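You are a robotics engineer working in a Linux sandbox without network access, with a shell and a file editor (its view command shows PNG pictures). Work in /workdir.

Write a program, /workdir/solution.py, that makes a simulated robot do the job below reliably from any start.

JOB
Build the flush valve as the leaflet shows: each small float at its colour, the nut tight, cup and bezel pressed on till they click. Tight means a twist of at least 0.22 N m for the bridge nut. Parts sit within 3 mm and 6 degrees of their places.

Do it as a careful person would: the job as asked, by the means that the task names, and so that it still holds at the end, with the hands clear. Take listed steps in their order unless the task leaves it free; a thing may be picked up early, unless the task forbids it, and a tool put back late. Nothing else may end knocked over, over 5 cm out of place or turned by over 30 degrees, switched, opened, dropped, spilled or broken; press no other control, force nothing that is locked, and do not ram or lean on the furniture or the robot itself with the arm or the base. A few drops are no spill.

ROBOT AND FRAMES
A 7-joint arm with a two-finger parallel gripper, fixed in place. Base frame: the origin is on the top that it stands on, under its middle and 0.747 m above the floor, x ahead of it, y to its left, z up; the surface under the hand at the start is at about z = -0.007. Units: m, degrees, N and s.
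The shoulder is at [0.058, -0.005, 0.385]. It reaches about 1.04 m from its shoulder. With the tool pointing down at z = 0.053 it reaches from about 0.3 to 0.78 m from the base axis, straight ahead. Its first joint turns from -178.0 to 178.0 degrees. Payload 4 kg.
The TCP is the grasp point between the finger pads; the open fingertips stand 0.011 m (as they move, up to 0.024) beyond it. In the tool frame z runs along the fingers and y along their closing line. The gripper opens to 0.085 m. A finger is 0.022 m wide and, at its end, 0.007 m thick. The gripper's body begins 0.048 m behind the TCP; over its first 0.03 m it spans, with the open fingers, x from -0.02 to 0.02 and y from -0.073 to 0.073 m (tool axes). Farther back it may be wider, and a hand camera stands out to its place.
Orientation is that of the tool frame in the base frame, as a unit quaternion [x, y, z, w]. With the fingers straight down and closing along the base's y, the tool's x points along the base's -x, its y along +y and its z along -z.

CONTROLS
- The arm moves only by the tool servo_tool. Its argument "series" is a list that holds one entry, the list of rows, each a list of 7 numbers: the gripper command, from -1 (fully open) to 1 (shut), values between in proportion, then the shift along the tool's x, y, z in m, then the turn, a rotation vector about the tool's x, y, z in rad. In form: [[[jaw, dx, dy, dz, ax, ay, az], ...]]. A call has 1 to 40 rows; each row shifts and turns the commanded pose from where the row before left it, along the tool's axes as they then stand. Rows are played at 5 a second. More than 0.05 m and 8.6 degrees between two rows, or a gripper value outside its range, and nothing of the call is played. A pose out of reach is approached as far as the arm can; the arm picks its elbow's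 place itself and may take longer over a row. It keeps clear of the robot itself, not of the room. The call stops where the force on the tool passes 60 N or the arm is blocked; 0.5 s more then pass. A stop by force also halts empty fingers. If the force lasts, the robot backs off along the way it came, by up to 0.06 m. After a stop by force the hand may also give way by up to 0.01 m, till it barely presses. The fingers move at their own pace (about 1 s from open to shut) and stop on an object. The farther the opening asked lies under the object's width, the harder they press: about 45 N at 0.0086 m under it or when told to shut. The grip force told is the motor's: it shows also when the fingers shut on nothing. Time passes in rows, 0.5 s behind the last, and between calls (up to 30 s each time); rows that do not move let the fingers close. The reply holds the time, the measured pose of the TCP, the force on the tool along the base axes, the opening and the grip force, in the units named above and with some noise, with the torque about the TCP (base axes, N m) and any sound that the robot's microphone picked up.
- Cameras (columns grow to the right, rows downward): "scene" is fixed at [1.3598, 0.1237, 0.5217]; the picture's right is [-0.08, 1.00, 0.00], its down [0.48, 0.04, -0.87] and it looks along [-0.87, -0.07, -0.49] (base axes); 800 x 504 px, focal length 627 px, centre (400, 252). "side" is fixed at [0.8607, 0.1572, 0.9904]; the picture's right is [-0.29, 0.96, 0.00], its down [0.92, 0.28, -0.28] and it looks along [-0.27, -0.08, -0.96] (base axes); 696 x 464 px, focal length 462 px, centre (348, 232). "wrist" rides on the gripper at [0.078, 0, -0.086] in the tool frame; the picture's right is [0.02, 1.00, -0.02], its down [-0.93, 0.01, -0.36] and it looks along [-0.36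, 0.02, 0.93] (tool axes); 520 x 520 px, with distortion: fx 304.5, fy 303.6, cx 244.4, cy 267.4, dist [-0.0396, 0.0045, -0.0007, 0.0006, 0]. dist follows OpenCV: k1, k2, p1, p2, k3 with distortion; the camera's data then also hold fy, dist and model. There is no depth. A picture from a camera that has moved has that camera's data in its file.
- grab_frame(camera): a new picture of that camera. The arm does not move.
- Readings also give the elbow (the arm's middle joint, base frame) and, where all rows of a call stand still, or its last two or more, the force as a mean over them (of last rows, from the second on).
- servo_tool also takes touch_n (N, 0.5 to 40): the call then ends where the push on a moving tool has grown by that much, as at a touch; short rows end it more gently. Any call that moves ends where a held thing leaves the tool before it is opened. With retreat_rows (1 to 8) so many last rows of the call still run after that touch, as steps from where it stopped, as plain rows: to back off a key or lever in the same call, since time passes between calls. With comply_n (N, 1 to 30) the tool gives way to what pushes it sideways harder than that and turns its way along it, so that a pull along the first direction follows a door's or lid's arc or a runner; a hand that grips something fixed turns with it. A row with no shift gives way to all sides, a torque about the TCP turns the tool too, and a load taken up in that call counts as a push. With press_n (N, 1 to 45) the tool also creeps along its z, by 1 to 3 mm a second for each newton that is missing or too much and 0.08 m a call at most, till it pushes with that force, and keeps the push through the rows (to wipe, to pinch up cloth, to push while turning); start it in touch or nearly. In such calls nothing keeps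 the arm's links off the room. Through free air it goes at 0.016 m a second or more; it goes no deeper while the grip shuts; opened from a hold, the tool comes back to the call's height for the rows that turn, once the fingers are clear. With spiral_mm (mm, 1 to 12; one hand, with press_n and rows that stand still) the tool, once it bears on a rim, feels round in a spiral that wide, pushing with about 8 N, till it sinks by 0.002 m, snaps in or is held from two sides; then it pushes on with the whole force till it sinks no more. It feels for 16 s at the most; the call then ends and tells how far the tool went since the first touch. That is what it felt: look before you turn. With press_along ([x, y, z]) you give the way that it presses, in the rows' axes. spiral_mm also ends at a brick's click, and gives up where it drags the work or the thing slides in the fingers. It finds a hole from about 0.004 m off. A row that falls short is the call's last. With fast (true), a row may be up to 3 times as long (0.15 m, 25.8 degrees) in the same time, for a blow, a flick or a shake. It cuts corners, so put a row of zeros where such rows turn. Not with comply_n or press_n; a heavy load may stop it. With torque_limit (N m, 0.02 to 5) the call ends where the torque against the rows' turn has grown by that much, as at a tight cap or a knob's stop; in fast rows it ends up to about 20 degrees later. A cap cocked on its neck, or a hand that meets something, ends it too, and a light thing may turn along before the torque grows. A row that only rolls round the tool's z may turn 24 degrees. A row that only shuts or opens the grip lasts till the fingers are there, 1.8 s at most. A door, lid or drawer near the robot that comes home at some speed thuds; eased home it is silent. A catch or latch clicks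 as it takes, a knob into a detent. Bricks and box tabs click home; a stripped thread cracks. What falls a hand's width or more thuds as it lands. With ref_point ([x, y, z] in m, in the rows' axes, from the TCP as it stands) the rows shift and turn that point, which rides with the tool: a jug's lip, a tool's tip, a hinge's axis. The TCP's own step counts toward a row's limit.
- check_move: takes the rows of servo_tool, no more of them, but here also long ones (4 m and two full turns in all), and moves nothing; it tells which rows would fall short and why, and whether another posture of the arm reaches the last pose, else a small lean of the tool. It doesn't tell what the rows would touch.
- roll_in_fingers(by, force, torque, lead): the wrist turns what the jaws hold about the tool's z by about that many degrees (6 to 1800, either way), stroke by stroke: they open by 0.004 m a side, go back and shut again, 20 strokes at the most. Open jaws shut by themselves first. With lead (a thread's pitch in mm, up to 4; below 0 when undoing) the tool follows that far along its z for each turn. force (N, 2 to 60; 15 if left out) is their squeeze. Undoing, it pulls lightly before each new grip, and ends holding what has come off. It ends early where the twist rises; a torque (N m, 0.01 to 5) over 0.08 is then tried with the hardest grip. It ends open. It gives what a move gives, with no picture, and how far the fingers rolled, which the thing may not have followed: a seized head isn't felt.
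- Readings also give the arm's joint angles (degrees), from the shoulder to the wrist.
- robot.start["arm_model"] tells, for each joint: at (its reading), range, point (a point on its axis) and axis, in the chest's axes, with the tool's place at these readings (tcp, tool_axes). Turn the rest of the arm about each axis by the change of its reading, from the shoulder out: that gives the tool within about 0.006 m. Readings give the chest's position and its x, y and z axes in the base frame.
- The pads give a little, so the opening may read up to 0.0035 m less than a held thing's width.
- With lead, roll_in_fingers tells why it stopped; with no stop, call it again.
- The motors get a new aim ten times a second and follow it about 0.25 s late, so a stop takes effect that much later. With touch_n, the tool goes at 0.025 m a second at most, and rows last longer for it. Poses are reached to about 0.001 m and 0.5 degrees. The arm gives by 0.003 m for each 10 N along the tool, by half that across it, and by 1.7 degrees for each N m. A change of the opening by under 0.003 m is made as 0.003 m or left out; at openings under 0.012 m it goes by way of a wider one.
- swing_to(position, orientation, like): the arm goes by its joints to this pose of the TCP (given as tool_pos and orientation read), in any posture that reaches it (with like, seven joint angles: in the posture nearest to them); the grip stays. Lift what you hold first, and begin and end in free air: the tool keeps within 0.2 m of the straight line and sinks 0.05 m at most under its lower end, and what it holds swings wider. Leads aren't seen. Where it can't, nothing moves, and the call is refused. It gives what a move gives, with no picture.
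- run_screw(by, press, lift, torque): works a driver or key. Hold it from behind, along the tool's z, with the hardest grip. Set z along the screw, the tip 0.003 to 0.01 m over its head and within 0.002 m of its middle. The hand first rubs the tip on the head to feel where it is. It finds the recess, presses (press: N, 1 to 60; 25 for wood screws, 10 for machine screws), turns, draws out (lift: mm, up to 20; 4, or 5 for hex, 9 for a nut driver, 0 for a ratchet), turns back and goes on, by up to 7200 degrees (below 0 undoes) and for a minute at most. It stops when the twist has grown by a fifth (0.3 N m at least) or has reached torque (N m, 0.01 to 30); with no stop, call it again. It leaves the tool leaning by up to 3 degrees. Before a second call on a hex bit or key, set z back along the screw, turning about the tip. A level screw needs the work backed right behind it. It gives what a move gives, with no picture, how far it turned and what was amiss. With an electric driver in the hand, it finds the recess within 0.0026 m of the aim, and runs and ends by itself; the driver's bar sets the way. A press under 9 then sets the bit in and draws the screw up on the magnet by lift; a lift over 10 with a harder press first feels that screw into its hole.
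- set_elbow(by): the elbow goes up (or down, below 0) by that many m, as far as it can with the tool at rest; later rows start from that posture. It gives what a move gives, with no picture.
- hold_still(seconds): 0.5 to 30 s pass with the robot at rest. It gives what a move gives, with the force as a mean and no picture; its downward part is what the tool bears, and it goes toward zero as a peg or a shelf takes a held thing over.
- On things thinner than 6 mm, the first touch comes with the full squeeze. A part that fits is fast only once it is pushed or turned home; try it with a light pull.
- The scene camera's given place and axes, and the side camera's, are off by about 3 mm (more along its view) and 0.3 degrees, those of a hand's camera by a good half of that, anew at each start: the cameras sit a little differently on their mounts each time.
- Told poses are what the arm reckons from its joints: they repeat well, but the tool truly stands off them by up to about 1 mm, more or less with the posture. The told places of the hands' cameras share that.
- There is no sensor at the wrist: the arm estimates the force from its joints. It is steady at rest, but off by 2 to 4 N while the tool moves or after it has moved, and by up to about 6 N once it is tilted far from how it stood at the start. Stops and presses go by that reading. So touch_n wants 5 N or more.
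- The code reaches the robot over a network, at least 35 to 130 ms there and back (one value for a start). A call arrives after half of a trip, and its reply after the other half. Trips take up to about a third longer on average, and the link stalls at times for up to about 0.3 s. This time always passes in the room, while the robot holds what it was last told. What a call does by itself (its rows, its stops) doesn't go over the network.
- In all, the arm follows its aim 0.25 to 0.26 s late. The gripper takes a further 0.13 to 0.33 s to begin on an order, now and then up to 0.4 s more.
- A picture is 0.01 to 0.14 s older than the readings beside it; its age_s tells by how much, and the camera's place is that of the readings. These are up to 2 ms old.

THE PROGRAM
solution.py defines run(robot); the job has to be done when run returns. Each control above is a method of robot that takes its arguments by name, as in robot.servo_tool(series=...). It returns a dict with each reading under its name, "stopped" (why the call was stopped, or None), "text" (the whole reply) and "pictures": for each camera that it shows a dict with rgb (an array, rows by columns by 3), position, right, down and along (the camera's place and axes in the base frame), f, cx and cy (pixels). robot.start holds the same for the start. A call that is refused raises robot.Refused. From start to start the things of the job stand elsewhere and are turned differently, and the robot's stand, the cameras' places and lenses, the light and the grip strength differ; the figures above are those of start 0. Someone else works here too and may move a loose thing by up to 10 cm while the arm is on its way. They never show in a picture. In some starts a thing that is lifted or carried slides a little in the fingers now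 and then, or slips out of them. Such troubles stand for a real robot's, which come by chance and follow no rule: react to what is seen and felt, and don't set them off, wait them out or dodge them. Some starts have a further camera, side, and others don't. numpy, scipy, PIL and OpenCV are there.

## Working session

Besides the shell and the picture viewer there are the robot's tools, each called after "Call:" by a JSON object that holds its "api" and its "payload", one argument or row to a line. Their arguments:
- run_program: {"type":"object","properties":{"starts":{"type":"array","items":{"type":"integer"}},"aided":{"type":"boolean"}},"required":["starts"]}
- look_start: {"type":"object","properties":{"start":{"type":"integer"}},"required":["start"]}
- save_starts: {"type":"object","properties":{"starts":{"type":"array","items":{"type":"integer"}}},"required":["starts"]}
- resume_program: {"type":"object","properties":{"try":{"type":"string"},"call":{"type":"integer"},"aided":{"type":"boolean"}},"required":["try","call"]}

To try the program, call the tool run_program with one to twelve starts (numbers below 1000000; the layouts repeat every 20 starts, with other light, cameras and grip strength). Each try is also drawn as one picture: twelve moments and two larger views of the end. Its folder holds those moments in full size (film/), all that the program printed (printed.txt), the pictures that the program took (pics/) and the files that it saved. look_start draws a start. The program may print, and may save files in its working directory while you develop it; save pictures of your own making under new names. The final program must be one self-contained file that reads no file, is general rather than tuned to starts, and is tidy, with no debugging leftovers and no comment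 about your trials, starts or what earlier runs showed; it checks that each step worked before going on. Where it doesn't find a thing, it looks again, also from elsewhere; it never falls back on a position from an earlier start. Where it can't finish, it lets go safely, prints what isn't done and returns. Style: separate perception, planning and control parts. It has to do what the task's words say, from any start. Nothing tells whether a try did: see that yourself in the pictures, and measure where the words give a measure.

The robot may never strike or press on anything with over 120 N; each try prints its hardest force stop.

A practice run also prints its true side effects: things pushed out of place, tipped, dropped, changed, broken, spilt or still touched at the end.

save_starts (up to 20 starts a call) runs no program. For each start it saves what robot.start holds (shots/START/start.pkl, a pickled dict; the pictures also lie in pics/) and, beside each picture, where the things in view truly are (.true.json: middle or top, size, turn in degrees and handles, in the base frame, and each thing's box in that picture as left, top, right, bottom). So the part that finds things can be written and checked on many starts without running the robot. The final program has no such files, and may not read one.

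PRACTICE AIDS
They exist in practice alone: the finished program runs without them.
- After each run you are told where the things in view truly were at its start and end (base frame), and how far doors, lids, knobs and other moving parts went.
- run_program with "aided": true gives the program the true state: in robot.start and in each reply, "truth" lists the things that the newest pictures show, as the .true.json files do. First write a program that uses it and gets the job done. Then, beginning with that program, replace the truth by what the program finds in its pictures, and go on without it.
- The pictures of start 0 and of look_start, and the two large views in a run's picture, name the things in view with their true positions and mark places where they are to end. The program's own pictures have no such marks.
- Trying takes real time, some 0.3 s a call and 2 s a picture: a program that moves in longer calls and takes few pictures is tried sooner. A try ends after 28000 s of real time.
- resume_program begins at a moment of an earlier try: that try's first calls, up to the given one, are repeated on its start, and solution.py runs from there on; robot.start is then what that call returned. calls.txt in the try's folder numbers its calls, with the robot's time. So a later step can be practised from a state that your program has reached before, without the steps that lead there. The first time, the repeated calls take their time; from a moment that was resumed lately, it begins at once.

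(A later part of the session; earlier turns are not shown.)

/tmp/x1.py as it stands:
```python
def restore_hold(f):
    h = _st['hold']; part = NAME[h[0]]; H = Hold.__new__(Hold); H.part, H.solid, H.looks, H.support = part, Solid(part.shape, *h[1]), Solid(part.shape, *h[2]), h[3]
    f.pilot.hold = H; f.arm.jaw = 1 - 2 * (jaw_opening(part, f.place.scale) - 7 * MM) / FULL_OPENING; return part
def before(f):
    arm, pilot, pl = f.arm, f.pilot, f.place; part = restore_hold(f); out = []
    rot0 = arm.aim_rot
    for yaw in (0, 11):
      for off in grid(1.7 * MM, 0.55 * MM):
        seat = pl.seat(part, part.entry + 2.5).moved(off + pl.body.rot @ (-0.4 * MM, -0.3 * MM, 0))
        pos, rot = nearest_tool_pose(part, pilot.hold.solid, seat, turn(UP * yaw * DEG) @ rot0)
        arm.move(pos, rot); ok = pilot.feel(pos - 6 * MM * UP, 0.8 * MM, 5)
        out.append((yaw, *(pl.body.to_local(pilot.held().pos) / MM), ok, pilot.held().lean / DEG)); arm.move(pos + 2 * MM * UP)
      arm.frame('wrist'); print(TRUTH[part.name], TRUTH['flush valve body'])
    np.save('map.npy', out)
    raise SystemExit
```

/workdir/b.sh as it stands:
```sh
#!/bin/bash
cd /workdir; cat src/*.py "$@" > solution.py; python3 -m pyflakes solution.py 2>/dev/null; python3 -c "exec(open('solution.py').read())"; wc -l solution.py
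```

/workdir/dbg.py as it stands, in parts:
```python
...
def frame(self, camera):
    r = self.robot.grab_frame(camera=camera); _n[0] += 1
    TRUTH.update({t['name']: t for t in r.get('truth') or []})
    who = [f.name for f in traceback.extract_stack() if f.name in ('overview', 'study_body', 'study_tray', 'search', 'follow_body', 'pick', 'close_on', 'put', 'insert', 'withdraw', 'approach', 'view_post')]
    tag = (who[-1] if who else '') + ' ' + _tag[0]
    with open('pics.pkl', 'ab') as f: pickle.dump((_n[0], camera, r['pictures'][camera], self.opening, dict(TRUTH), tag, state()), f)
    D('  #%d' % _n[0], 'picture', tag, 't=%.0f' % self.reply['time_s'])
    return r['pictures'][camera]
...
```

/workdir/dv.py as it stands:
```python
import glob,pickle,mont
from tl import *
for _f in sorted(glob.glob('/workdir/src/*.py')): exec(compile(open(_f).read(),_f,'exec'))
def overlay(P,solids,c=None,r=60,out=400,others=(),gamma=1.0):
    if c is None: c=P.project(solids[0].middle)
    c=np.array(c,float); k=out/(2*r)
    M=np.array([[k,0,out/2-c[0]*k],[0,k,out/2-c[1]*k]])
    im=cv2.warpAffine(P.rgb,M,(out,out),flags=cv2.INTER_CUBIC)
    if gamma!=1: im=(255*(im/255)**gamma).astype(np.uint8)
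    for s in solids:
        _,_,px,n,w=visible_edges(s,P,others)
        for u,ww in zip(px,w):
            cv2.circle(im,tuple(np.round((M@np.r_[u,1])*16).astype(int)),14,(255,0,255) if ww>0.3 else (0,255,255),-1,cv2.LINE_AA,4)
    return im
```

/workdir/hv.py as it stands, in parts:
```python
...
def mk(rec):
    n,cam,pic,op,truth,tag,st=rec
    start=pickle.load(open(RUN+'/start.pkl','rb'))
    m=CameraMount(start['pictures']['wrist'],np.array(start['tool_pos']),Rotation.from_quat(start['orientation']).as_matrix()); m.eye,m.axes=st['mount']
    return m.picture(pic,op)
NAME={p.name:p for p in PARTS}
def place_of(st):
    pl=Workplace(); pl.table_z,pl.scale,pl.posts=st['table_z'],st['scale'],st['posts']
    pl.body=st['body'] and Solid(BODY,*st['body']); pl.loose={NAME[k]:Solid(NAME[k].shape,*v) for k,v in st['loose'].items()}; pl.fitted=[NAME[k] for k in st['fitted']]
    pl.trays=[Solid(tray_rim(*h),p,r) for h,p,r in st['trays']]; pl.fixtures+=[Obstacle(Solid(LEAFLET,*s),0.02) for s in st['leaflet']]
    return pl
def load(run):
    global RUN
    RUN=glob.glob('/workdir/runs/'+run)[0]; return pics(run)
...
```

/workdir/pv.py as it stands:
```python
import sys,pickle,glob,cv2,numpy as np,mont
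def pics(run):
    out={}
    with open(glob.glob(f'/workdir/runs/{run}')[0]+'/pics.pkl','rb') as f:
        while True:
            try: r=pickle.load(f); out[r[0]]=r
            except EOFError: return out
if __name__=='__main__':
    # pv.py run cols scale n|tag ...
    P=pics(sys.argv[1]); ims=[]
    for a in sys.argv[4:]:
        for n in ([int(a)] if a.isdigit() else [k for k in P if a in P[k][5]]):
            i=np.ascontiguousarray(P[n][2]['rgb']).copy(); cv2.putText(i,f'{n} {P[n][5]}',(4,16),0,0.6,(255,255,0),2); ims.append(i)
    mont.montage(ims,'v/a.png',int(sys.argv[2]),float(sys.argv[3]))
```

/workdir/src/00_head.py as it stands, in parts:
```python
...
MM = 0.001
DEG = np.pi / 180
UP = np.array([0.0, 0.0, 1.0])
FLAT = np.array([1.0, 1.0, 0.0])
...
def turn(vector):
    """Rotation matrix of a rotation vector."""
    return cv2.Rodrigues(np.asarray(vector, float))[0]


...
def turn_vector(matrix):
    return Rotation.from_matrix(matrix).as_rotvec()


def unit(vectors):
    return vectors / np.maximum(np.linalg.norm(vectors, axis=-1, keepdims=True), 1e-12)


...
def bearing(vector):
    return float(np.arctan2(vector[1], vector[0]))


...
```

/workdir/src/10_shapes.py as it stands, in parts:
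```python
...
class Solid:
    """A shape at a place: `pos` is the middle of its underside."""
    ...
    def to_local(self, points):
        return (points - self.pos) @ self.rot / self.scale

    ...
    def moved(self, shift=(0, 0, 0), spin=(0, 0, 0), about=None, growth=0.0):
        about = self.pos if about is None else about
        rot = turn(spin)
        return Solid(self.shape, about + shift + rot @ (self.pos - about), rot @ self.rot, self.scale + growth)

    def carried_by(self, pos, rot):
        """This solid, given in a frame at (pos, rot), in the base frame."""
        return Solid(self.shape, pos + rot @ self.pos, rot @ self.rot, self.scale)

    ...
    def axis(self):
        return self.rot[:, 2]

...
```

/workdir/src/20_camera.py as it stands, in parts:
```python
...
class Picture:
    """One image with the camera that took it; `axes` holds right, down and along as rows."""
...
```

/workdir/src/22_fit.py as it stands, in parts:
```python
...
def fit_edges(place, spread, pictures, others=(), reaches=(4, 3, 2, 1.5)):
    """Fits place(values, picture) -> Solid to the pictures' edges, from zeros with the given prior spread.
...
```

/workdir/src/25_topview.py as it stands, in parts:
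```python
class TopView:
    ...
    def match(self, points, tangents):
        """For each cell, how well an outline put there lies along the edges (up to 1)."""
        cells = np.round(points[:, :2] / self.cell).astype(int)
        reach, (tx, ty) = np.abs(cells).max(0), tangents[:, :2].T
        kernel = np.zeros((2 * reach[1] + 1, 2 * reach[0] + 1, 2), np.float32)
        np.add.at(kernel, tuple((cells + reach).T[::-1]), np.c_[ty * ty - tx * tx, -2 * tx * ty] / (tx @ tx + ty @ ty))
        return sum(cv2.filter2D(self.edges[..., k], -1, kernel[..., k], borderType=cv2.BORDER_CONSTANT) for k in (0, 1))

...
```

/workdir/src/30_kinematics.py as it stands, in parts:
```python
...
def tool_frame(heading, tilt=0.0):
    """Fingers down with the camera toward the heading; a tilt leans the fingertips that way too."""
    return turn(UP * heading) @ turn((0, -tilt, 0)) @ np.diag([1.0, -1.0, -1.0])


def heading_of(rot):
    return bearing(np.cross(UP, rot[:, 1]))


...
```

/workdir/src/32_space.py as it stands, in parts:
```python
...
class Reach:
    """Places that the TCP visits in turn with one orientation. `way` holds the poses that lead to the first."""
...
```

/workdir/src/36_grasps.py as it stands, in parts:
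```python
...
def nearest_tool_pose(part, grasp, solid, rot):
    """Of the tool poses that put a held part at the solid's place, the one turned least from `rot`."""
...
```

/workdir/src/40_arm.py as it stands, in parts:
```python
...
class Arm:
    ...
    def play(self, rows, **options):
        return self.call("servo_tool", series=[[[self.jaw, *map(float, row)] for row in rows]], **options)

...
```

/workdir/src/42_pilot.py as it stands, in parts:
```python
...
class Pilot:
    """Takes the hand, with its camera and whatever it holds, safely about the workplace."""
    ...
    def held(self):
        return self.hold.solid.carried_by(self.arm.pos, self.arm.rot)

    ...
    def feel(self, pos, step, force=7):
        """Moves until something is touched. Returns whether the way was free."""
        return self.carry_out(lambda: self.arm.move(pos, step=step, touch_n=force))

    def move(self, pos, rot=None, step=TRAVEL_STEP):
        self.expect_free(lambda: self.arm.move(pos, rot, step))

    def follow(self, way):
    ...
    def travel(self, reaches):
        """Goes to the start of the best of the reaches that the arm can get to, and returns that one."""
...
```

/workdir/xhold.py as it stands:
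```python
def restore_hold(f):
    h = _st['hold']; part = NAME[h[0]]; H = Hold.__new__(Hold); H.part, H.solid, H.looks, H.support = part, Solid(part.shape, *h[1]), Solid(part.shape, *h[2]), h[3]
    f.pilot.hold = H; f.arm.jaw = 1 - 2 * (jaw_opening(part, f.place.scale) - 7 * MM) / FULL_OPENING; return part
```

View /workdir/v/a.png

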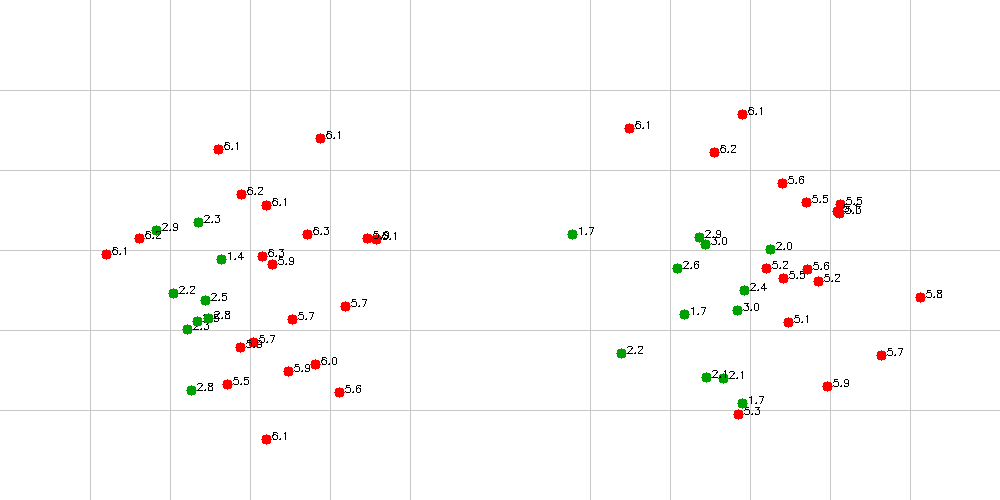

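```bash
cd /workdir && cat > g3.py <<'E'
import sys
from hv import *
import hv
np.set_printoptions(precision=1,suppress=True,linewidth=200)
for run in sys.argv[1:]:
  R=load(run); ks=sorted(R); print(run)
  for i,k in enumerate(ks):
    if not R[k][5].startswith('close_on') or not R[ks[i+1]][6]['hold']: continue
    h=R[ks[i+1]][6]['hold']; part=NAME[h[0]]; s0=Solid(part.shape,*h[1]); out=[]
    fw=unit(np.cross([0,1,0],s0.axis)); fw*=np.sign(fw[0])
    for j in ks[i:i+5]:
        if j!=k and not R[j][6]['hold']: break
        p=mk(R[j]); mv=lambda v: s0.moved(v[:3],(0,v[3],0),s0.middle)
        f=fit_edges(lambda v,_: mv(v).carried_by(p.hand.pos,p.hand.rot),[0.5*MM,0.5*MM,0.3*MM,0.3*DEG],[p],reaches=(3,2,1.5,1.5))
        d=(mv(f.values).pos-s0.pos)/MM; out.append('%4.1f,%4.1f,%4.1f'%(d@fw,d[1],d@s0.axis))
    print('%-17s %3.0f'%(part.name,np.degrees(np.arcsin(s0.axis[0]))),' | '.join(out))
E
python3 g3.py 019_start1 019_start17 016_start6 2>&1
```

```text
019_start1
valve seal         30 -0.0, 0.0, 0.0 |  0.0,-0.1, 0.0 |  0.4,-0.1, 0.2 |  0.4,-0.1, 0.2 |  0.3,-0.0, 0.2
valve piston       30 -0.0,-0.0, 0.0 |  0.0, 0.0, 0.1 | -0.0, 0.0, 0.0 | -0.0, 0.1, 0.1 | -0.0, 0.0, 0.1
main float         30 -0.2, 0.0,-0.3 | -0.2, 0.0,-0.3 | -0.2, 0.0,-0.3 | -0.2, 0.0,-0.3 | -0.2, 0.0,-0.3
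short float stop   30  0.0, 0.0, 0.0 |  0.1,-0.1,-0.0 | -0.1,-0.0,-0.0 | -0.1,-0.0,-0.0 |  0.2,-0.1, 0.0
long float stop    30 -0.1, 0.0,-0.0 | -0.1, 0.0,-0.0 | -0.0, 0.0,-0.0 | -0.1, 0.1,-0.0 | -0.1, 0.1,-0.0
full flush float   30 -0.0, 0.0, 0.0 | -0.0, 0.0,-0.0 | -0.0, 0.0, 0.1 | -0.0,-0.0, 0.1 | -0.1, 0.0, 0.1
half flush float   30 -0.0, 0.0,-0.0 | -0.0,-0.0,-0.0 | -0.1,-0.0,-0.1 | -0.1,-0.0,-0.1 | -0.1,-0.0,-0.1
valve bridge      -20 -0.1, 0.0,-0.2 | -0.1, 0.0,-0.2 | -0.3,-0.0,-0.2 | -0.2,-0.0,-0.1 | -0.2,-0.0,-0.1
bridge nut          0 -0.1, 0.0,-0.1 | -0.1,-0.0,-0.1
bridge nut         -0  0.0,-0.0, 0.1 |  0.1,-0.0, 0.1 |  0.0, 0.1, 0.1 |  0.0, 0.0, 0.0 | -0.1, 0.0, 0.0
button cup         30  0.0,-0.0, 0.1 | -0.0,-0.0, 0.1 |  0.1,-0.0,-0.1 |  0.0,-0.0,-0.1 |  0.0,-0.0,-0.1
ring button        30 -0.0, 0.0,-0.2 | -0.1,-0.0,-0.1 | -0.3,-0.0,-0.3 | -0.3,-0.1,-0.3 | -0.2,-0.0,-0.2
centre button      30 -0.0,-0.0, 0.0 |  0.0, 0.0, 0.0 | -0.0, 0.1,-0.0 | -0.0, 0.1,-0.1 | -0.1,-0.1,-0.0
button bezel       30  0.0, 0.0, 0.1 | -0.1,-0.3,-0.0 | -0.3, 0.1,-0.3 | -0.2, 0.2,-0.3 |  0.3,-0.0, 0.2
019_start17
valve seal         30  0.0, 0.0, 0.0 | -0.1, 0.1, 0.0 |  0.1,-0.1, 0.1 |  0.2,-0.1, 0.1 |  0.2,-0.1, 0.1
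valve piston       30 -0.0, 0.0,-0.0 | -0.0, 0.0, 0.0 | -0.8,-0.0,-0.1 | -0.8,-0.0,-0.1 | -0.8,-0.0,-0.2
main float         30 -0.0, 0.0,-0.1 | -0.1, 0.0,-0.2 | -0.1, 0.0, 0.0 | -0.1, 0.0, 0.0 | -0.1, 0.0, 0.0
short float stop   30 -0.0, 0.0,-0.0 | -0.0, 0.0,-0.0 |  0.0, 0.0,-0.0 | -0.0,-0.0,-0.0 | -0.3,-0.0,-0.1
long float stop    30 -0.0, 0.0,-0.0 |  0.0, 0.0,-0.0 | -0.0, 0.0, 0.0 | -0.0, 0.0, 0.0 | -0.0, 0.0, 0.0
full flush float   30 -0.0,-0.0, 0.1 | -0.0,-0.0, 0.1 | -0.0,-0.0,-0.1 | -0.0,-0.0,-0.0 |  0.0,-0.0,-0.1
half flush float   30 -0.0,-0.0, 0.1 | -0.1, 0.0, 0.1 | -0.0, 0.0, 0.1 | -0.0, 0.0, 0.0 | -0.0, 0.0, 0.1
valve bridge      -10 -0.0, 0.0,-0.3 |  0.1,-0.0,-0.2 | -0.1, 0.1,-0.2 | -0.1, 0.1,-0.2 | -0.1, 0.0,-0.2
bridge nut         -0 -0.1, 0.0,-0.0 | -0.1,-0.0,-0.0 | -0.1, 0.0,-0.0 | -0.2, 0.0,-0.0 | -0.2,-0.0,-0.0
button cup         30 -0.0, 0.0,-0.0 | -0.0, 0.0,-0.0 | -0.1,-0.0,-0.1 | -0.1,-0.0,-0.0 | -0.1,-0.0,-0.1
ring button        30 -0.0,-0.0,-0.0 | -0.1, 0.0,-0.1 | -0.1,-0.0,-0.1 | -0.1,-0.0,-0.1 | -0.1,-0.0,-0.1
ring button        30 -0.0, 0.0, 0.0 | -0.1,-0.0,-0.1 | -0.1,-0.0,-0.2 | -0.1,-0.0,-0.1 | -0.1,-0.0,-0.1
centre button      30 -0.0,-0.0,-0.1 | -0.2, 0.4,-0.0 | -0.2, 0.3,-0.0 | -0.2, 0.3,-0.1 | -0.2, 0.3,-0.0
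button bezel       30 -0.0, 0.0,-0.1 | -0.1, 0.1, 0.1 | -0.3,-0.1,-0.1 | -0.3,-0.2,-0.2 |  0.1,-0.2, 0.5
016_start6
valve seal         38 -0.0,-0.0,-0.3 | -0.1, 0.0,-0.1 | -0.3,-0.1,-0.1 | -0.4,-0.2,-0.2 | -0.4,-0.2,-0.2
valve piston       30 -0.0,-0.0,-0.2 | -0.0, 0.1,-0.0 | -1.1,-0.0,-0.5 | -1.0,-0.1,-0.4 | -1.1, 0.0,-0.4
main float         30 -0.1, 0.0,-0.2 | -0.2, 0.0,-0.2 |  1.7, 0.1, 0.2 |  1.7,-0.0, 0.2 |  1.7, 0.0, 0.2
short float stop   30 -0.0, 0.0, 0.0 |  0.1,-0.2,-0.0 | -0.0,-0.1,-0.0 | -0.0,-0.1,-0.0 |  0.0,-0.1, 0.0
long float stop    30 -0.1, 0.0,-0.0 | -0.1, 0.0,-0.0 | -0.0, 0.1,-0.0 | -0.0, 0.1,-0.0 | -0.0, 0.1,-0.0
full flush float   30 -0.0, 0.0, 0.1 |  0.1, 0.1, 0.0 | -0.0, 0.1,-0.1 |  0.1, 0.1,-0.1 |  0.1, 0.1, 0.0
half flush float   30 -0.0, 0.0, 0.1 | -0.1,-0.1, 0.0 | -0.1, 0.0,-0.1 | -0.1, 0.1,-0.0 | -0.0, 0.0,-0.1
valve bridge      -20  0.3,-0.0,-0.0 | -0.0,-0.0,-0.1 | -0.3, 0.2, 0.2 | -0.3, 0.2, 0.2 | -0.3, 0.2, 0.2
bridge nut          0 -0.1,-0.0,-0.1 | -0.1, 0.0,-0.1 | -0.1,-0.2,-0.1 | -0.1,-0.1,-0.1 | -0.1,-0.1,-0.1
button cup         30 -0.1, 0.0,-0.3 | -0.1,-0.0,-0.3 | -0.1, 0.0,-0.3 | -0.1, 0.0,-0.3 | -0.1, 0.0,-0.4
ring button        30 -0.1,-0.0,-0.1 | -0.2,-0.1,-0.1 | -0.4,-0.1,-0.3 | -0.4,-0.1,-0.2 | -0.1,-0.1,-0.1
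centre button      30 -0.0, 0.0, 0.0 |  0.0, 0.1,-0.0 | -0.1,-0.0,-0.1 | -0.1, 0.0,-0.1 | -0.3, 0.1,-0.1
button bezel       30 -0.0,-0.0,-0.1 | -0.1, 0.0,-0.2 | -0.4,-0.1,-0.3 |  0.2,-0.6, 0.1 |  0.2,-0.4, 0.3
```

```bash
cd /workdir && cat > g4.py <<'E'
import sys,re
from hv import *
import hv
np.set_printoptions(precision=1,suppress=True,linewidth=200)
for run in sys.argv[1:]:
  R=load(run); L={}
  for l in open(hv.RUN+'/log.txt'):
    m=re.match(r'\s+#(\d+) \S+ \S* ?p \[([^]]*)\]',l)
    if m: L[int(m[1])]=np.array(m[2].split(),float)
  for k in R:
    if k-1 in L and 'ring' in R[k][5] and R[k][6]['hold']:
        p=mk(R[k]); h=R[k][6]['hold']; pl=place_of(R[k][6]); s=Solid(NAME[h[0]].shape,*h[1]).carried_by(p.hand.pos,p.hand.rot)
        print(k,R[k][5],p.hand.pos/MM-L[k-1], pl.body.to_local(s.pos)/MM, pl.body.to_local(s.top)/MM, pl.body.pos/MM)
E
python3 g4.py 019_start1 | head -12
```

```text
450 pick ring button [-0.4  0.2  0.1] [190.9  65.5  89.6] [190.9  65.6 114.6] [ 518.1 -113.9    0.4]
453 put ring button [-0.5  0.2  0.1] [ 68.7 -10.5 207.7] [ 68.8 -10.5 232.7] [ 518.1 -113.9    0.4]
455 put ring button [-0.2  0.2  0. ] [ 25.5  63.7 207.7] [ 25.5  63.6 232.7] [ 518.1 -113.9    0.4]
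458 insert ring button [-0.3  0.4  0. ] [  0.4   0.4 192.1] [  0.5   0.4 217.1] [ 518.1 -113.6    0.4]
470 insert ring button [-0.   0.5 -0.2] [  0.7   0.1 189.1] [  0.8   0.1 214.1] [ 518.2 -113.8    0.4]
474 insert ring button [-0.   0.4 -0.2] [  0.8   0.  189.1] [  0.8  -0.  214.1] [ 518.2 -113.6    0.4]
479 insert ring button [-0.2  0.5  0.1] [ -0.2   0.5 189.1] [ -0.1   0.4 214.1] [ 518.2 -113.6    0.4]
491 insert ring button [-0.3  0.7 -0.1] [  1.4   0.1 189.5] [  1.5   0.  214.5] [ 518.1 -113.7    0.4]
503 insert ring button [-0.2  0.4  0.1] [  0.7   0.6 189.2] [  0.7   0.6 214.2] [ 518.1 -113.7    0.4]
513 insert ring button [-0.3  0.2  0.1] [  0.9  -0.1 189.2] [  1.   -0.2 214.2] [ 518.1 -113.7    0.4]
517 insert ring button [-0.4  0.3  0.3] [  0.    0.4 189.2] [  0.1   0.3 214.2] [ 518.2 -113.8    0.4]
529 insert ring button [-0.3  0.3 -0.3] [  0.8   0.4 188.9] [  0.8   0.3 213.9] [ 518.1 -113.7    0.4]
```

```bash
cd /workdir && cat > /tmp/x2.py <<'E'
def run(robot):
    pilot = Pilot(robot); arm = pilot.arm; m = pilot.mount
    def show(r):
        p = Picture(r['pictures']['wrist']); out = []
        for q in (r, arm.reply):
            if 'orientation' not in q: continue
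            R = Rotation.from_quat(q['orientation']).as_matrix()
            out += [(R.T @ (p.eye - q['tool_pos']) - m.told_eye) / MM, turn_vector((p.axes @ R).T @ m.told_axes) / DEG]
        print(*out, r['pictures']['wrist'].get('age_s'))
    show(robot.start)
    r = robot.grab_frame(camera='wrist'); print({k: v for k, v in r.items() if k not in ('pictures', 'text')}, {k: v for k, v in r['pictures']['wrist'].items() if k != 'rgb'})
    p0, r0 = arm.pos, arm.rot
    for k in range(5):
        arm.move(p0 + np.array([0.01, 0.03, 0.01]) * k, turn(UP * 0.3 * k) @ r0 @ turn((0, 0.1 * k, 0)))
        for j in range(2): show(robot.grab_frame(camera='wrist'))
E
./b.sh dbg.py /tmp/x2.py
```

```text
2043 solution.py
```

Call:
{"api": "run_program", "payload": {
  "starts": [1],
  "aided": true
}}

```text
start 1: the program ran to its end; ended at 8 s after 16 calls; force stops 0; side effects: none; picture: runs/023_start1/film.png
truly, at the start (base frame, m): flush valve body middle [0.519, -0.114, 0.077], turned -86.0 degrees; valve seal middle [0.841, -0.283, 0.009], turned 129.0 degrees; valve piston middle [0.754, -0.216, 0.015], turned -155.0 degrees; main float middle [0.343, 0.15, 0.022], turned 180.0 degrees; long float stop middle [0.513, 0.128, 0.024], turned 69.0 degrees; half flush float middle [0.683, -0.377, 0.016], turned 127.0 degrees; short float stop middle [0.693, -0.218, 0.012], turned -29.0 degrees; full flush float middle [0.611, -0.321, 0.016], turned 121.0 degrees; valve bridge middle [0.292, 0.029, 0.007], turned -56.0 degrees; ring button middle [0.445, 0.057, 0.015], turned 107.0 degrees; centre button middle [0.685, -0.269, 0.019], turned -165.0 degrees; bridge nut middle [0.367, 0.064, 0.009], turned -109.0 degrees; button cup middle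 [0.755, -0.353, 0.017], turned -2.0 degrees; button bezel middle [0.419, 0.208, 0.01], turned -131.0 degrees; flush valve leaflet middle [0.372, -0.338, 0.131], turned 122.0 degrees; float tray middle [0.735, -0.301, 0.005], turned 129.0 degrees
truly, at the end (base frame, m): flush valve body middle [0.519, -0.114, 0.077], turned -86.0 degrees; valve seal middle [0.841, -0.283, 0.009], turned 129.0 degrees; valve piston middle [0.754, -0.216, 0.015], turned -155.0 degrees; main float middle [0.343, 0.15, 0.022], turned 180.0 degrees; long float stop middle [0.513, 0.128, 0.024], turned 69.0 degrees; half flush float middle [0.683, -0.377, 0.016], turned 127.0 degrees; short float stop middle [0.693, -0.218, 0.012], turned -29.0 degrees; full flush float middle [0.611, -0.321, 0.016], turned 121.0 degrees; valve bridge middle [0.292, 0.029, 0.007], turned -56.0 degrees; ring button middle [0.445, 0.057, 0.015], turned 107.0 degrees; centre button middle [0.685, -0.269, 0.019], turned -165.0 degrees; bridge nut middle [0.367, 0.064, 0.009], turned -109.0 degrees; button cup middle [0.755, -0.353, 0.017], turned -2.0 degrees; button bezel middle [0.419, 0.208, 0.01], turned -131.0 degrees; button tray middle [0.383, 0.109, 0.005], turned 121.0 degrees
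': [0.003, 0.04]}, {'name': 'long float stop', 'centre': [0.513, 0.128, 0.024], 'size': [0.015, 0.015, 0.043], 'yaw': 69.0, 'tilt': 0, 'foot_top_z': [0.003, 0.046]}, {'name': 'half flush float', 'centre': [0.683, -0.377, 0.016], 'size': [0.028, 0.028, 0.026], 'yaw': 127.0, 'tilt': 0, 'foot_top_z': [0.003, 0.029]}, {'name': 'short float stop', 'centre': [0.693, -0.218, 0.012], 'size': [0.015, 0.015, 0.019], 'yaw': -29.0, 'tilt': 0, 'foot_top_z': [0.003, 0.021]}, {'name': 'full flush float', 'centre': [0.611, -0.321, 0.016], 'size': [0.028, 0.028, 0.026], 'yaw': 121.0, 'tilt': 0, 'foot_top_z': [0.003, 0.029]}, {'name': 'valve bridge', 'centre': [0.292, 0.029, 0.007], 'size': [0.115, 0.035, 0.008], 'yaw': -56.0, 'tilt': 0, 'foot_top_z': [0.003, 0.011]}, {'name': 'ring button', 'centre': [0.445, 0.057, 0.015], 'size': [0.038, 0.038, 0.024], 'yaw': 107.0, 'tilt': 0, 'foot_top_z': [0.003, 0.027]}, {'name': 'centre button', 'centre': [0.685, -0.269, 0.019], 'size': [0.016, 0.016, 0.032], 'yaw': -165.0, 'tilt': 0, 'foot_top_z': [0.003, 0.035]}, {'name': 'bridge nut', 'centre': [0.367, 0.064, 0.009], 'size': [0.037, 0.037, 0.013], 'yaw': -109.0, 'tilt': 0, 'foot_top_z': [0.003, 0.016]}, {'name': 'button cup', 'centre': [0.755, -0.353, 0.017], 'size': [0.045, 0.045, 0.028], 'yaw': -2.0, 'tilt': 0, 'foot_top_z': [0.003, 0.031]}, {'name': 'button bezel', 'centre': [0.419, 0.208, 0.01], 'size': [0.053, 0.053, 0.014], 'yaw': -131.0, 'tilt': 0, 'foot_top_z': [0.003, 0.017]}, {'name': 'flush valve leaflet', 'centre': [0.372, -0.338, 0.131], 'size': [0.42, 0.193, 0.265], 'yaw': 122.0, 'tilt': 0, 'foot_top_z': [-0.001, 0.264]}, {'name': 'float tray', 'centre': [0.735, -0.301, 0.005], 'size': [0.222, 0.299, 0.013], 'yaw': 129.0, 'tilt': 0, 'foot_top_z': [-0.001, 0.011]}]} {'position': array([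 0.45, -0.13,  0.39]), 'right': array([-0.07,  1.  , -0.01]), 'down': array([0.91, 0.07, 0.42]), 'along': array([ 0.42,  0.02, -0.91]), 'f': 331.1, 'cx': 262.4, 'cy': 269.2, 'fy': 330.6, 'dist': array([-0.1 ,  0.03,  0.  ,  0.  ,  0.  ]), 'model': 'radial', 'age_s': 0.05}
[0. 0. 0.] [ 0. -0. -0.] 0.041
[0. 0. 0.] [ 0. -0. -0.] 0.031
[-0.37 -0.04 -0.01] [0.02 0.04 0.06] 0.022
[-0.34 -0.13 -0.01] [0.01 0.04 0.08] 0.042
[-0.06 -0.45  0.01] [-0.16  0.01  0.04] 0.02
[ 0.   -0.39  0.12] [-0.17  0.01  0.06] 0.043
[ 0.08 -0.38  0.02] [-0.12 -0.08  0.01] 0.045
[ 0.12 -0.45  0.14] [-0.13 -0.09  0.03] 0.021
[ 0.05 -0.11  0.08] [-0.05 -0.09 -0.05] 0.046
[ 0.05 -0.11  0.08] [-0.06 -0.11 -0.01] 0.033
```

```bash
cd /workdir && cut -c1-700 runs/023_start1/printed.txt; cat runs/023_start1/pics/*wrist.json | head -60 | tr -d ' \n' | cut -c1-600
```

```text
[0. 0. 0.] [0. 0. 0.] [0. 0. 0.] [0. 0. 0.] 0.053
{'stopped': None, 'taken': '', 'truth': [{'name': 'flush valve body', 'centre': [0.519, -0.114, 0.077], 'size': [0.149, 0.112, 0.156], 'yaw': -86.0, 'tilt': 0, 'foot_top_z': [-0.001, 0.155]}, {'name': 'valve seal', 'centre': [0.841, -0.283, 0.009], 'size': [0.052, 0.052, 0.012], 'yaw': 129.0, 'tilt': 0, 'foot_top_z': [0.003, 0.015]}, {'name': 'valve piston', 'centre': [0.754, -0.216, 0.015], 'size': [0.05, 0.05, 0.024], 'yaw': -155.0, 'tilt': 0, 'foot_top_z': [0.003, 0.027]}, {'name': 'main float', 'centre': [0.343, 0.15, 0.022], 'size': [0.048, 0.048, 0.037], 'yaw': 180.0, 'tilt': 0, 'foot_top_z': [0.003, 0.04]}, {'name': 'long float stop', 'centre': [0.513, 0.128, 0.024], 'size': [0.015, 0
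[0. 0. 0.] [ 0. -0. -0.] 0.041
[0. 0. 0.] [ 0. -0. -0.] 0.031
[-0.37 -0.04 -0.01] [0.02 0.04 0.06] 0.022
[-0.34 -0.13 -0.01] [0.01 0.04 0.08] 0.042
[-0.06 -0.45  0.01] [-0.16  0.01  0.04] 0.02
[ 0.   -0.39  0.12] [-0.17  0.01  0.06] 0.043
[ 0.08 -0.38  0.02] [-0.12 -0.08  0.01] 0.045
[ 0.12 -0.45  0.14] [-0.13 -0.09  0.03] 0.021
[ 0.05 -0.11  0.08] [-0.05 -0.09 -0.05] 0.046
[ 0.05 -0.11  0.08] [-0.06 -0.11 -0.01] 0.033
{"position":[0.4542,-0.1325,0.3889],"right":[-0.0742,0.9972,-0.0105],"down":[0.9051,0.0718,0.4191],"along":[0.4187,0.0216,-0.9079],"f":331.1,"cx":262.4,"cy":269.2,"fy":330.6,"dist":[-0.1023,0.0299,0.0009,0.0013,0],"model":"radial","age_s":0.053}{"position":[0.4543,-0.1325,0.389],"right":[-0.0745,0.9972,-0.0108],"down":[0.905,0.0722,0.4193],"along":[0.4189,0.0215,-0.9078],"f":331.1,"cx":262.4,"cy":269.2,"fy":330.6,"dist":[-0.1023,0.0299,0.0009,0.0013,0],"model":"radial","age_s":0.05}{"position":[0.4542,-0.1325,0.3889],"right":[-0.0743,0.9972,-0.0106],"down":[0.9051,0.0718,0.4191],"along":[0.418
```

```bash
cd /workdir && cat > g4.py <<'E'
import sys,re
from hv import *
import hv
np.set_printoptions(precision=1,suppress=True,linewidth=200)
for run in sys.argv[1:]:
  R=load(run); L={}
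  for l in open(hv.RUN+'/log.txt'):
    m=re.match(r'\s+#(\d+) \S+ \S* ?p \[([^]]*)\]',l)
    if m: L[int(m[1])]=np.array(m[2].split(),float)
  A=[]
  for k in R:
    if k-1 in L and R[k][1]=='wrist':
        p=mk(R[k]); d=p.hand.pos/MM-L[k-1]; j=max([j for j in L if j<k-1],default=k-1); A.append((k,d,d@p.hand.rot,unit(L[k-1]-L[j]),p.hand.rot,R[k][5]))
  D=np.array([a[1] for a in A]); print(run,'std base',D.std(0).round(2).tolist(),'mean',D.mean(0), 'tool std',np.array([a[2] for a in A]).std(0).round(2).tolist(),'along motion',np.mean([a[1]@a[3] for a in A]).round(2))
  M=np.vstack([np.c_[np.eye(3),a[4]] for a in A]); x=np.linalg.lstsq(M,D.ravel(),rcond=None)[0]; print(x,(D.ravel()-M@x).std().round(2))
for a in A[:75:2]: print(a[0],a[1],a[2],a[3],round(heading_of(a[4])/DEG),a[5])
E
python3 g4.py 019_start17 019_start8 019_start1
```

```text
019_start17 std base [0.25, 0.2, 0.17] mean [0.2 0.1 0.2] tool std [0.16, 0.17, 0.16] along motion -0.07
[ 0.  -0.   0.   0.2 -0.2 -0.1] 0.16
019_start8 std base [0.24, 0.25, 0.17] mean [-0.1  0.2 -0.1] tool std [0.18, 0.17, 0.14] along motion -0.0
[-0.1  0.  -0.1 -0.3 -0.2 -0.1] 0.16
019_start1 std base [0.22, 0.22, 0.17] mean [-0.2  0.1  0.1] tool std [0.17, 0.2, 0.16] along motion -0.02
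[-0.2 -0.  -0.1 -0.2 -0.1 -0.3] 0.16
3 [-0.4  0.2  0.3] [-0.3 -0.  -0.5] [-0.8 -0.6  0.3] -30 overview 
7 [0.1 0.  0.2] [ 0.1  0.  -0.2] [-0.3  1.   0. ] 45 overview 
12 [ 0.  -0.4  0.3] [-0.  -0.4 -0.3] [ 0.7  0.6 -0.4] -165 study_body 
16 [0.  0.1 0.1] [-0.  -0.  -0.1] [-0.7  0.7 -0.1] -75 study_tray 
20 [-0.5 -0.1 -0.1] [-0.5 -0.2 -0.1] [ 0.5 -0.8 -0. ] 30 study_tray 
25 [-0.4  0.2 -0.1] [-0.4 -0.1 -0.1] [0.  0.7 0.7] -15 pick valve seal
31 [-0.3 -0.   0.1] [-0.2  0.1 -0.2] [0.2 0.1 1. ] -15 close_on valve seal
36 [0.3 0.2 0. ] [-0.1 -0.3 -0.1] [0.6 0.6 0.6] -86 put valve seal
41 [-0.2  0.2  0.2] [-0.1  0.2 -0.3] [ 0.1 -0.  -1. ] -86 insert valve seal
59 [0.  0.1 0.2] [-0.  -0.  -0.2] [-1.  -0.1 -0. ] -86 withdraw valve seal
64 [-0.4  0.   0.2] [-0.3  0.1 -0.4] [ 0. -0. -1.] -15 pick valve piston
70 [-0.6  0.   0.1] [-0.4  0.1 -0.4] [0. 0. 1.] -15 pick valve piston
75 [-0.1 -0.   0. ] [ 0.   0.1 -0. ] [-1.  -0.1  0. ] -85 put valve piston
87 [-0.3  0.5  0.1] [-0.4  0.2 -0.3] [0.6 0.8 0. ] -85 withdraw valve piston
92 [-0.5  0.3 -0.2] [-0.6  0.1 -0.1] [ 0.7 -0.7  0. ] -45 pick main float
98 [-0.3  0.2 -0. ] [-0.3  0.1 -0.2] [-0.6  0.6  0.6] -45 close_on main float
103 [-0.   0.4  0. ] [-0.3  0.  -0.2] [-0.1  0.   1. ] -86 put main float
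108 [0.3 0.2 0.1] [-0.1 -0.3 -0.2] [ 0.  0. -1.] -86 insert main float
118 [-0.1 -0.  -0.2] [-0.1  0.1  0.2] [-1.  -0.1 -0. ] -86 withdraw main float
123 [-0.3  0.4 -0.3] [-0.6 -0.1 -0. ] [-0.  0. -1.] -45 pick short float stop
129 [-0.3  0.3  0.3] [-0.2  0.  -0.5] [-0.  0.  1.] -45 pick short float stop
134 [-0.6  0.   0.2] [ 0.  -0.6 -0.2] [ 1.  -0.2 -0. ] 79 put short float stop
150 [-0.1 -0.5  0.1] [-0.4 -0.  -0.4] [-0.1  0.   1. ] 79 insert short float stop
171 [-0.3 -0.4 -0. ] [-0.4 -0.2 -0.2] [ 0. -0.  1.] 79 insert short float stop
189 [-0.3 -0.2  0.3] [-0.  -0.3 -0.4] [ 1.  -0.2  0. ] 79 withdraw short float stop
194 [-0.5 -0.1 -0. ] [-0.3 -0.4 -0.1] [ 0. -0. -1.] 60 pick long float stop
200 [-0.3 -0.1  0.2] [-0.1 -0.2 -0.3] [ 0. -0.  1.] 60 pick long float stop
205 [-0.2  0.3 -0. ] [-0.3  0.1 -0.2] [-0.9 -0.3 -0. ] -71 put long float stop
224 [0.1 0.2 0.1] [-0.1 -0.2 -0.2] [ 0.3  0.9 -0. ] -71 withdraw long float stop
229 [-0.6  0.   0.1] [-0.5 -0.  -0.4] [0.  0.9 0.4] 0 pick full flush float
234 [-0.5 -0.1  0. ] [-0.4 -0.  -0.3] [0.5 0.5 0.8] 15 pick full flush float
240 [-0.4 -0.4  0.1] [-0.4  0.3 -0.4] [ 0.3 -0.3  0.9] 15 close_on full flush float
245 [-0.4 -0.1  0.1] [-0.  -0.4 -0.2] [ 0.  -0.7 -0.7] 94 put full flush float
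250 [-0.4 -0.2  0.3] [-0.  -0.4 -0.4] [ 0.  0. -1.] 94 insert full flush float
260 [-0.4 -0.4 -0. ] [-0.3 -0.4 -0.2] [1.  0.1 0. ] 94 withdraw full flush float
265 [-0.2  0.4  0.2] [-0.2 -0.2 -0.4] [ 0. -0. -1.] -30 pick half flush float
271 [-0.4  0.1  0.2] [-0.3  0.1 -0.3] [-0.  0.  1.] -30 pick half flush float
276 [ 0.2  0.2 -0. ] [-0.1 -0.2 -0.1] [-1.  -0.1 -0. ] -85 put half flush float
```

```bash
cd /workdir && cat > /tmp/x2.py <<'E'
def run(robot):
    pilot = Pilot(robot); arm = pilot.arm; rng = np.random.default_rng(0); ref = np.array([0.012, 0, 0.027]); res = {}
    def miss(pos, rot): return (arm.pos + arm.rot @ ref - pos - rot @ ref) * FLAT
    def B(pos, rot, side, up, gain):
        aside, c = unit(np.cross(UP, pos)) * side, np.zeros(3)
        for k in range(5):
            arm.follow([pos + c + aside + up * UP] * 2 + [pos + c + up * UP] * 2 + [pos + c + up / 2 * UP, pos + c], [rot] * 6)
            m = miss(pos, rot)
            if np.linalg.norm(m) < 0.25 * MM: break
            c = c - m * (1 if k == 0 else gain)
    meth = {'A': pilot.settle, 'B34': lambda p, r: B(p, r, 3 * MM, 4 * MM, 0.6), 'B04': lambda p, r: B(p, r, 0, 4 * MM, 0.8), 'B58': lambda p, r: B(p, r, 5 * MM, 8 * MM, 0.6)}
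    for spot, head in (((0.52, -0.11, 0.3), 0), ((0.5, -0.1, 0.3), -70), ((0.45, 0.2, 0.3), 100), ((0.62, 0.1, 0.3), 30)):
        spot = np.array(spot); rot = tool_frame(head * DEG, 30 * DEG)
        pilot.travel([Reach(spot[None], rot)])
        for k in range(5):
            for name, m in meth.items():
                pos = spot + rng.normal(0, 3 * MM, 3); arm.move(pos + rng.normal(0, 0.02, 3) * FLAT + 0.02 * UP); arm.move(pos + 0.02 * UP); arm.move(pos + 3.5 * MM * UP)
                n = _n[0]; m(pos, rot); a = np.linalg.norm(miss(pos, rot)); n = _n[0] - n
                arm.move(arm.aim_pos * FLAT + UP * (pos[2] - 2.4 * MM), step=0.8 * MM, touch_n=6)
                res.setdefault(name, []).append((n, a / MM, np.linalg.norm(miss(pos, rot)) / MM))
    for k, v in res.items(): v = np.array(v); print(k, v.mean(0), np.sort(v[:, 2]))
E
./b.sh dbg.py /tmp/x2.py
```

```text
2049 solution.py
```

Call:
{"api": "run_program", "payload": {
  "starts": [1],
  "aided": true
}}

```text
start 1: the program ran to its end; ended at 937 s after 649 calls; force stops 0; side effects: none; picture: runs/024_start1/film.png
truly, at the start (base frame, m): flush valve body middle [0.519, -0.114, 0.077], turned -86.0 degrees; valve seal middle [0.841, -0.283, 0.009], turned 129.0 degrees; valve piston middle [0.754, -0.216, 0.015], turned -155.0 degrees; main float middle [0.343, 0.15, 0.022], turned 180.0 degrees; long float stop middle [0.513, 0.128, 0.024], turned 69.0 degrees; half flush float middle [0.683, -0.377, 0.016], turned 127.0 degrees; short float stop middle [0.693, -0.218, 0.012], turned -29.0 degrees; full flush float middle [0.611, -0.321, 0.016], turned 121.0 degrees; valve bridge middle [0.292, 0.029, 0.007], turned -56.0 degrees; ring button middle [0.445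, 0.057, 0.015], turned 107.0 degrees; centre button middle [0.685, -0.269, 0.019], turned -165.0 degrees; bridge nut middle [0.367, 0.064, 0.009], turned -109.0 degrees; button cup middle [0.755, -0.353, 0.017], turned -2.0 degrees; button bezel middle [0.419, 0.208, 0.01], turned -131.0 degrees; flush valve leaflet middle [0.372, -0.338, 0.131], turned 122.0 degrees; float tray middle [0.735, -0.301, 0.005], turned 129.0 degrees
truly, at the end (base frame, m): flush valve body middle [0.519, -0.114, 0.077], turned -86.0 degrees; valve seal middle [0.841, -0.283, 0.009], turned 129.0 degrees; valve piston middle [0.754, -0.216, 0.015], turned -155.0 degrees; main float middle [0.343, 0.15, 0.022], turned 180.0 degrees; long float stop middle [0.513, 0.128, 0.024], turned 69.0 degrees; half flush float middle [0.683, -0.377, 0.016], turned 127.0 degrees; short float stop middle [0.693, -0.218, 0.012], turned -29.0 degrees; full flush float middle [0.611, -0.321, 0.016], turned 121.0 degrees; valve bridge middle [0.292, 0.029, 0.007], turned -56.0 degrees; ring button middle [0.445, 0.057, 0.015], turned 107.0 degrees; centre button middle [0.685, -0.269, 0.019], turned -165.0 degrees; bridge nut middle [0.367, 0.064, 0.009], turned -109.0 degrees; button cup middle [0.755, -0.353, 0.017], turned -2.0 degrees; button bezel middle [0.419, 0.208, 0.01], turned -131.0 degrees; button tray middle [0.383, 0.109, 0.005], turned 121.0 degrees
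A [6.4  0.34 0.45] [0.18 0.23 0.24 0.26 0.26 0.29 0.34 0.34 0.37 0.37 0.39 0.43 0.44 0.47 0.47 0.55 0.57 0.73 1.   1.12]
B34 [2.7  0.22 0.31] [0.12 0.15 0.17 0.17 0.18 0.2  0.23 0.24 0.24 0.25 0.28 0.35 0.37 0.37 0.38 0.38 0.4  0.45 0.53 0.68]
B04 [3.65 0.34 0.41] [0.1  0.12 0.14 0.14 0.24 0.26 0.27 0.31 0.33 0.36 0.37 0.38 0.42 0.44 0.5  0.59 0.6  0.64 1.04 1.05]
B58 [3.5  0.19 0.26] [0.04 0.08 0.11 0.11 0.13 0.13 0.14 0.16 0.21 0.23 0.24 0.24 0.27 0.3  0.35 0.35 0.38 0.41 0.54 0.74]
```

```bash
cd /workdir && cat xhold.py > /tmp/x1.py; cat >> /tmp/x1.py <<'E'
def before(f):
    arm, pilot, pl = f.arm, f.pilot, f.place; part = restore_hold(f); out = []
    rot0 = arm.aim_rot
    for off in ((1, 0.7), (-3, -1), (0.5, -2), (-2, 1.5)):
        seat = pl.seat(part, part.entry + 2.5).moved(pl.body.rot @ (*off, 0) * MM)
        pos, rot = nearest_tool_pose(part, pilot.hold.solid, seat, rot0)
        arm.move(pos + 3 * MM * UP, rot); ok = pilot.feel(pos - 6 * MM * UP, 0.8 * MM, 5); t = arm.reply['time_s']
        r = arm.play([[0] * 6] * 10, press_n=8, spiral_mm=3, press_along=(-UP @ arm.aim_rot).tolist())
        arm.frame('wrist'); print(ok, pl.body.to_local(pilot.held().pos) / MM, '%.0f' % (r['time_s'] - t), r['stopped'], TRUTH[part.name]['tilt'], TRUTH['flush valve body']['centre'])
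        arm.move(arm.pos * FLAT + (pos[2] + 3 * MM) * UP)
    raise SystemExit
E
python3 rs.py 019_start1 470 1 /tmp/x1.py
```

```text
2059 solution.py
```

Call:
{"api": "resume_program", "payload": {
  "try": "019_start1",
  "call": 458,
  "aided": true
}}

```text
start 1: the program ran to its end; ended at 877 s after 22 calls; force stops 0; side effects: flush outer is still touched; picture: runs/025_start1/film.png
truly, at the start (base frame, m): flush valve body middle [0.519, -0.114, 0.077], turned -86.0 degrees; valve seal middle [0.841, -0.283, 0.009], turned 129.0 degrees; valve piston middle [0.754, -0.216, 0.015], turned -155.0 degrees; main float middle [0.343, 0.15, 0.022], turned 180.0 degrees; long float stop middle [0.513, 0.128, 0.024], turned 69.0 degrees; half flush float middle [0.683, -0.377, 0.016], turned 127.0 degrees; short float stop middle [0.693, -0.218, 0.012], turned -29.0 degrees; full flush float middle [0.611, -0.321, 0.016], turned 121.0 degrees; valve bridge middle [0.292, 0.029, 0.007], turned -56.0 degrees; ring button middle [0.445, 0.057, 0.015], turned 107.0 degrees; centre button middle [0.685, -0.269, 0.019], turned -165.0 degrees; bridge nut middle [0.367, 0.064, 0.009], turned -109.0 degrees; button cup middle [0.755, -0.353, 0.017], turned -2.0 degrees; button bezel middle [0.419, 0.208, 0.01], turned -131.0 degrees; flush valve leaflet middle [0.372, -0.338, 0.131], turned 122.0 degrees; float tray middle [0.735, -0.301, 0.005], turned 129.0 degrees
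truly, at the end (base frame, m): flush valve body middle [0.519, -0.114, 0.077], turned -86.0 degrees; valve seal middle [0.519, -0.114, 0.034], turned 61.0 degrees; valve piston middle [0.518, -0.114, 0.053], turned 138.0 degrees; main float middle [0.518, -0.114, 0.083], turned 139.0 degrees; long float stop middle [0.515, -0.068, 0.05], turned -61.0 degrees; half flush float middle [0.515, -0.068, 0.084], turned 71.0 degrees; short float stop middle [0.523, -0.161, 0.038], turned 99.0 degrees; full flush float middle [0.522, -0.161, 0.06], turned 174.0 degrees; valve bridge middle [0.519, -0.115, 0.116], turned -86.0 degrees; ring button middle [0.518, -0.114, 0.19], turned 110.0 degrees; centre button middle [0.685, -0.269, 0.019], turned -165.0 degrees; bridge nut middle [0.519, -0.114, 0.127], turned -96.0 degrees; button cup middle [0.519, -0.114, 0.158], turned 64.0 degrees; button bezel middle [0.419, 0.208, 0.01], turned -131.0 degrees; flush valve leaflet middle [0.372, -0.338, 0.131], turned 122.0 degrees; button tray middle [0.383, 0.109, 0.005], turned 121.0 degrees
False [ -0.31  -0.78 171.56] 6 stopped in row 10: it sank and bears again, or is held from two sides; the commanded pose is now the measured one 0 [0.519, -0.114, 0.077]
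False [ -0.84  -1.64 171.26] 5 stopped in row 10: it sank and bears again, or is held from two sides; the commanded pose is now the measured one 0 [0.519, -0.114, 0.077]
False [  0.97  -3.23 183.43] 17 None 7 [0.52, -0.114, 0.077]
False [  0.83   0.36 172.79] 11 stopped in row 10: it sank and bears again, or is held from two sides; the commanded pose is now the measured one 8 [0.519, -0.114, 0.077]
```

```bash
cd /workdir && grep -E "^parts seen|=====|FAILED|picture search" runs/019_start17/log.txt | cut -c1-200 | awk '!/missing \[\] \[\]/' | head -50; python3 - <<'E'
from hv import *
R=load('019_start17'); ks=sorted(R)
for k in (25,560,600):
    st=R[min(j for j in ks if j>=k)][6]
    print([(t[0].round(3),t[1].round(3),round(bearing(t[2][:,0])/DEG)) for t in st['trays']]); print({n:(v[0]*1000).round().tolist() for n,v in st['loose'].items()})
E
python3 pv.py 019_start17 3 0.9 study_tray
```

```text
parts seen 4 known 4 missing ['valve seal', 'valve piston', 'main float', 'short float stop', 'long float stop', 'full flush float', 'half flush float', 'centre button', 'button bezel'] []
parts seen 7 known 11 missing ['centre button', 'button bezel'] []
parts seen 3 known 11 missing ['centre button', 'button bezel'] []
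===== valve seal cpu 26
parts seen 2 known 11 missing ['centre button', 'button bezel'] []
parts seen 1 known 11 missing ['centre button', 'button bezel'] []
===== valve piston cpu 34
parts seen 2 known 10 missing ['centre button', 'button bezel'] []
parts seen 2 known 10 missing ['centre button', 'button bezel'] []
===== main float cpu 39
parts seen 2 known 9 missing ['centre button', 'button bezel'] []
parts seen 2 known 9 missing ['centre button', 'button bezel'] []
===== short float stop cpu 42
parts seen 4 known 8 missing ['centre button', 'button bezel'] []
parts seen 3 known 8 missing ['centre button', 'button bezel'] []
===== long float stop cpu 47
parts seen 2 known 7 missing ['centre button', 'button bezel'] []
parts seen 2 known 7 missing ['centre button', 'button bezel'] []
===== full flush float cpu 50
parts seen 1 known 6 missing ['centre button', 'button bezel'] []
parts seen 1 known 6 missing ['centre button', 'button bezel'] []
===== half flush float cpu 53
parts seen 1 known 5 missing ['centre button', 'button bezel'] []
parts seen 1 known 5 missing ['centre button', 'button bezel'] []
===== valve bridge cpu 56
parts seen 2 known 4 missing ['centre button', 'button bezel'] []
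parts seen 2 known 4 missing ['centre button', 'button bezel'] []
===== bridge nut cpu 60
parts seen 4 known 4 missing ['centre button'] []
parts seen 2 known 4 missing ['centre button'] []
===== button cup cpu 64
parts seen 3 known 3 missing ['centre button'] []
parts seen 2 known 3 missing ['centre button'] []
===== ring button cpu 67
parts seen 1 known 2 missing ['centre button'] []
parts seen 1 known 2 missing ['centre button'] []
FAILED it would not go on
parts seen 1 known 2 missing ['centre button'] []
FAILED it is no longer where it was
parts seen 1 known 2 missing ['centre button'] []
parts seen 1 known 2 missing ['centre button'] []
===== centre button cpu 80
  #589 picture search centre button t=954
  #591 picture search centre button t=960
parts seen 0 known 1 missing ['centre button'] []
  #593 picture search centre button t=966
  #595 picture search centre button t=972
parts seen 1 known 2 missing [] [('centre button', 'TRUE d[-0.4  4.8 13.8] tilt 0')]
FAILED there is no room for the hand
  #597 picture search centre button t=978
[(array([0.102, 0.13 ]), array([ 0.392,  0.182, -0.   ]), 135), (array([0.104, 0.132]), array([ 0.784, -0.136, -0.   ]), 142), (array([0.11 , 0.144]), array([ 0.54 , -0.032, -0.   ]), 46)]
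{'bridge nut': [399.0, 144.0, 3.0], 'valve bridge': [336.0, 107.0, 3.0], 'button cup': [316.0, 206.0, 2.0], 'ring button': [460.0, 181.0, 3.0], 'full flush float': [782.0, -223.0, 3.0], 'main float': [788.0, -33.0, 3.0], 'short float stop': [736.0, -93.0, 4.0], 'valve piston': [828.0, -150.0, 4.0], 'long float stop': [758.0, -116.0, 3.0], 'half flush float': [707.0, -166.0, 3.0], 'valve seal': [872.0, -101.0, 4.0]}
[(array([0.102, 0.13 ]), array([ 0.392,  0.182, -0.   ]), 135), (array([0.104, 0.132]), array([ 0.784, -0.136, -0.   ]), 142), (array([0.11 , 0.144]), array([ 0.54 , -0.032, -0.   ]), 46)]
{'button bezel': [389.0, 256.0, 4.0]}
[(array([0.102, 0.13 ]), array([ 0.392,  0.182, -0.   ]), 135), (array([0.104, 0.132]), array([ 0.784, -0.136, -0.   ]), 142), (array([0.11 , 0.144]), array([ 0.54 , -0.032, -0.   ]), 46)]
{'button bezel': [390.0, 255.0, 4.0], 'centre button': [492.0, 227.0, 4.0]}
```

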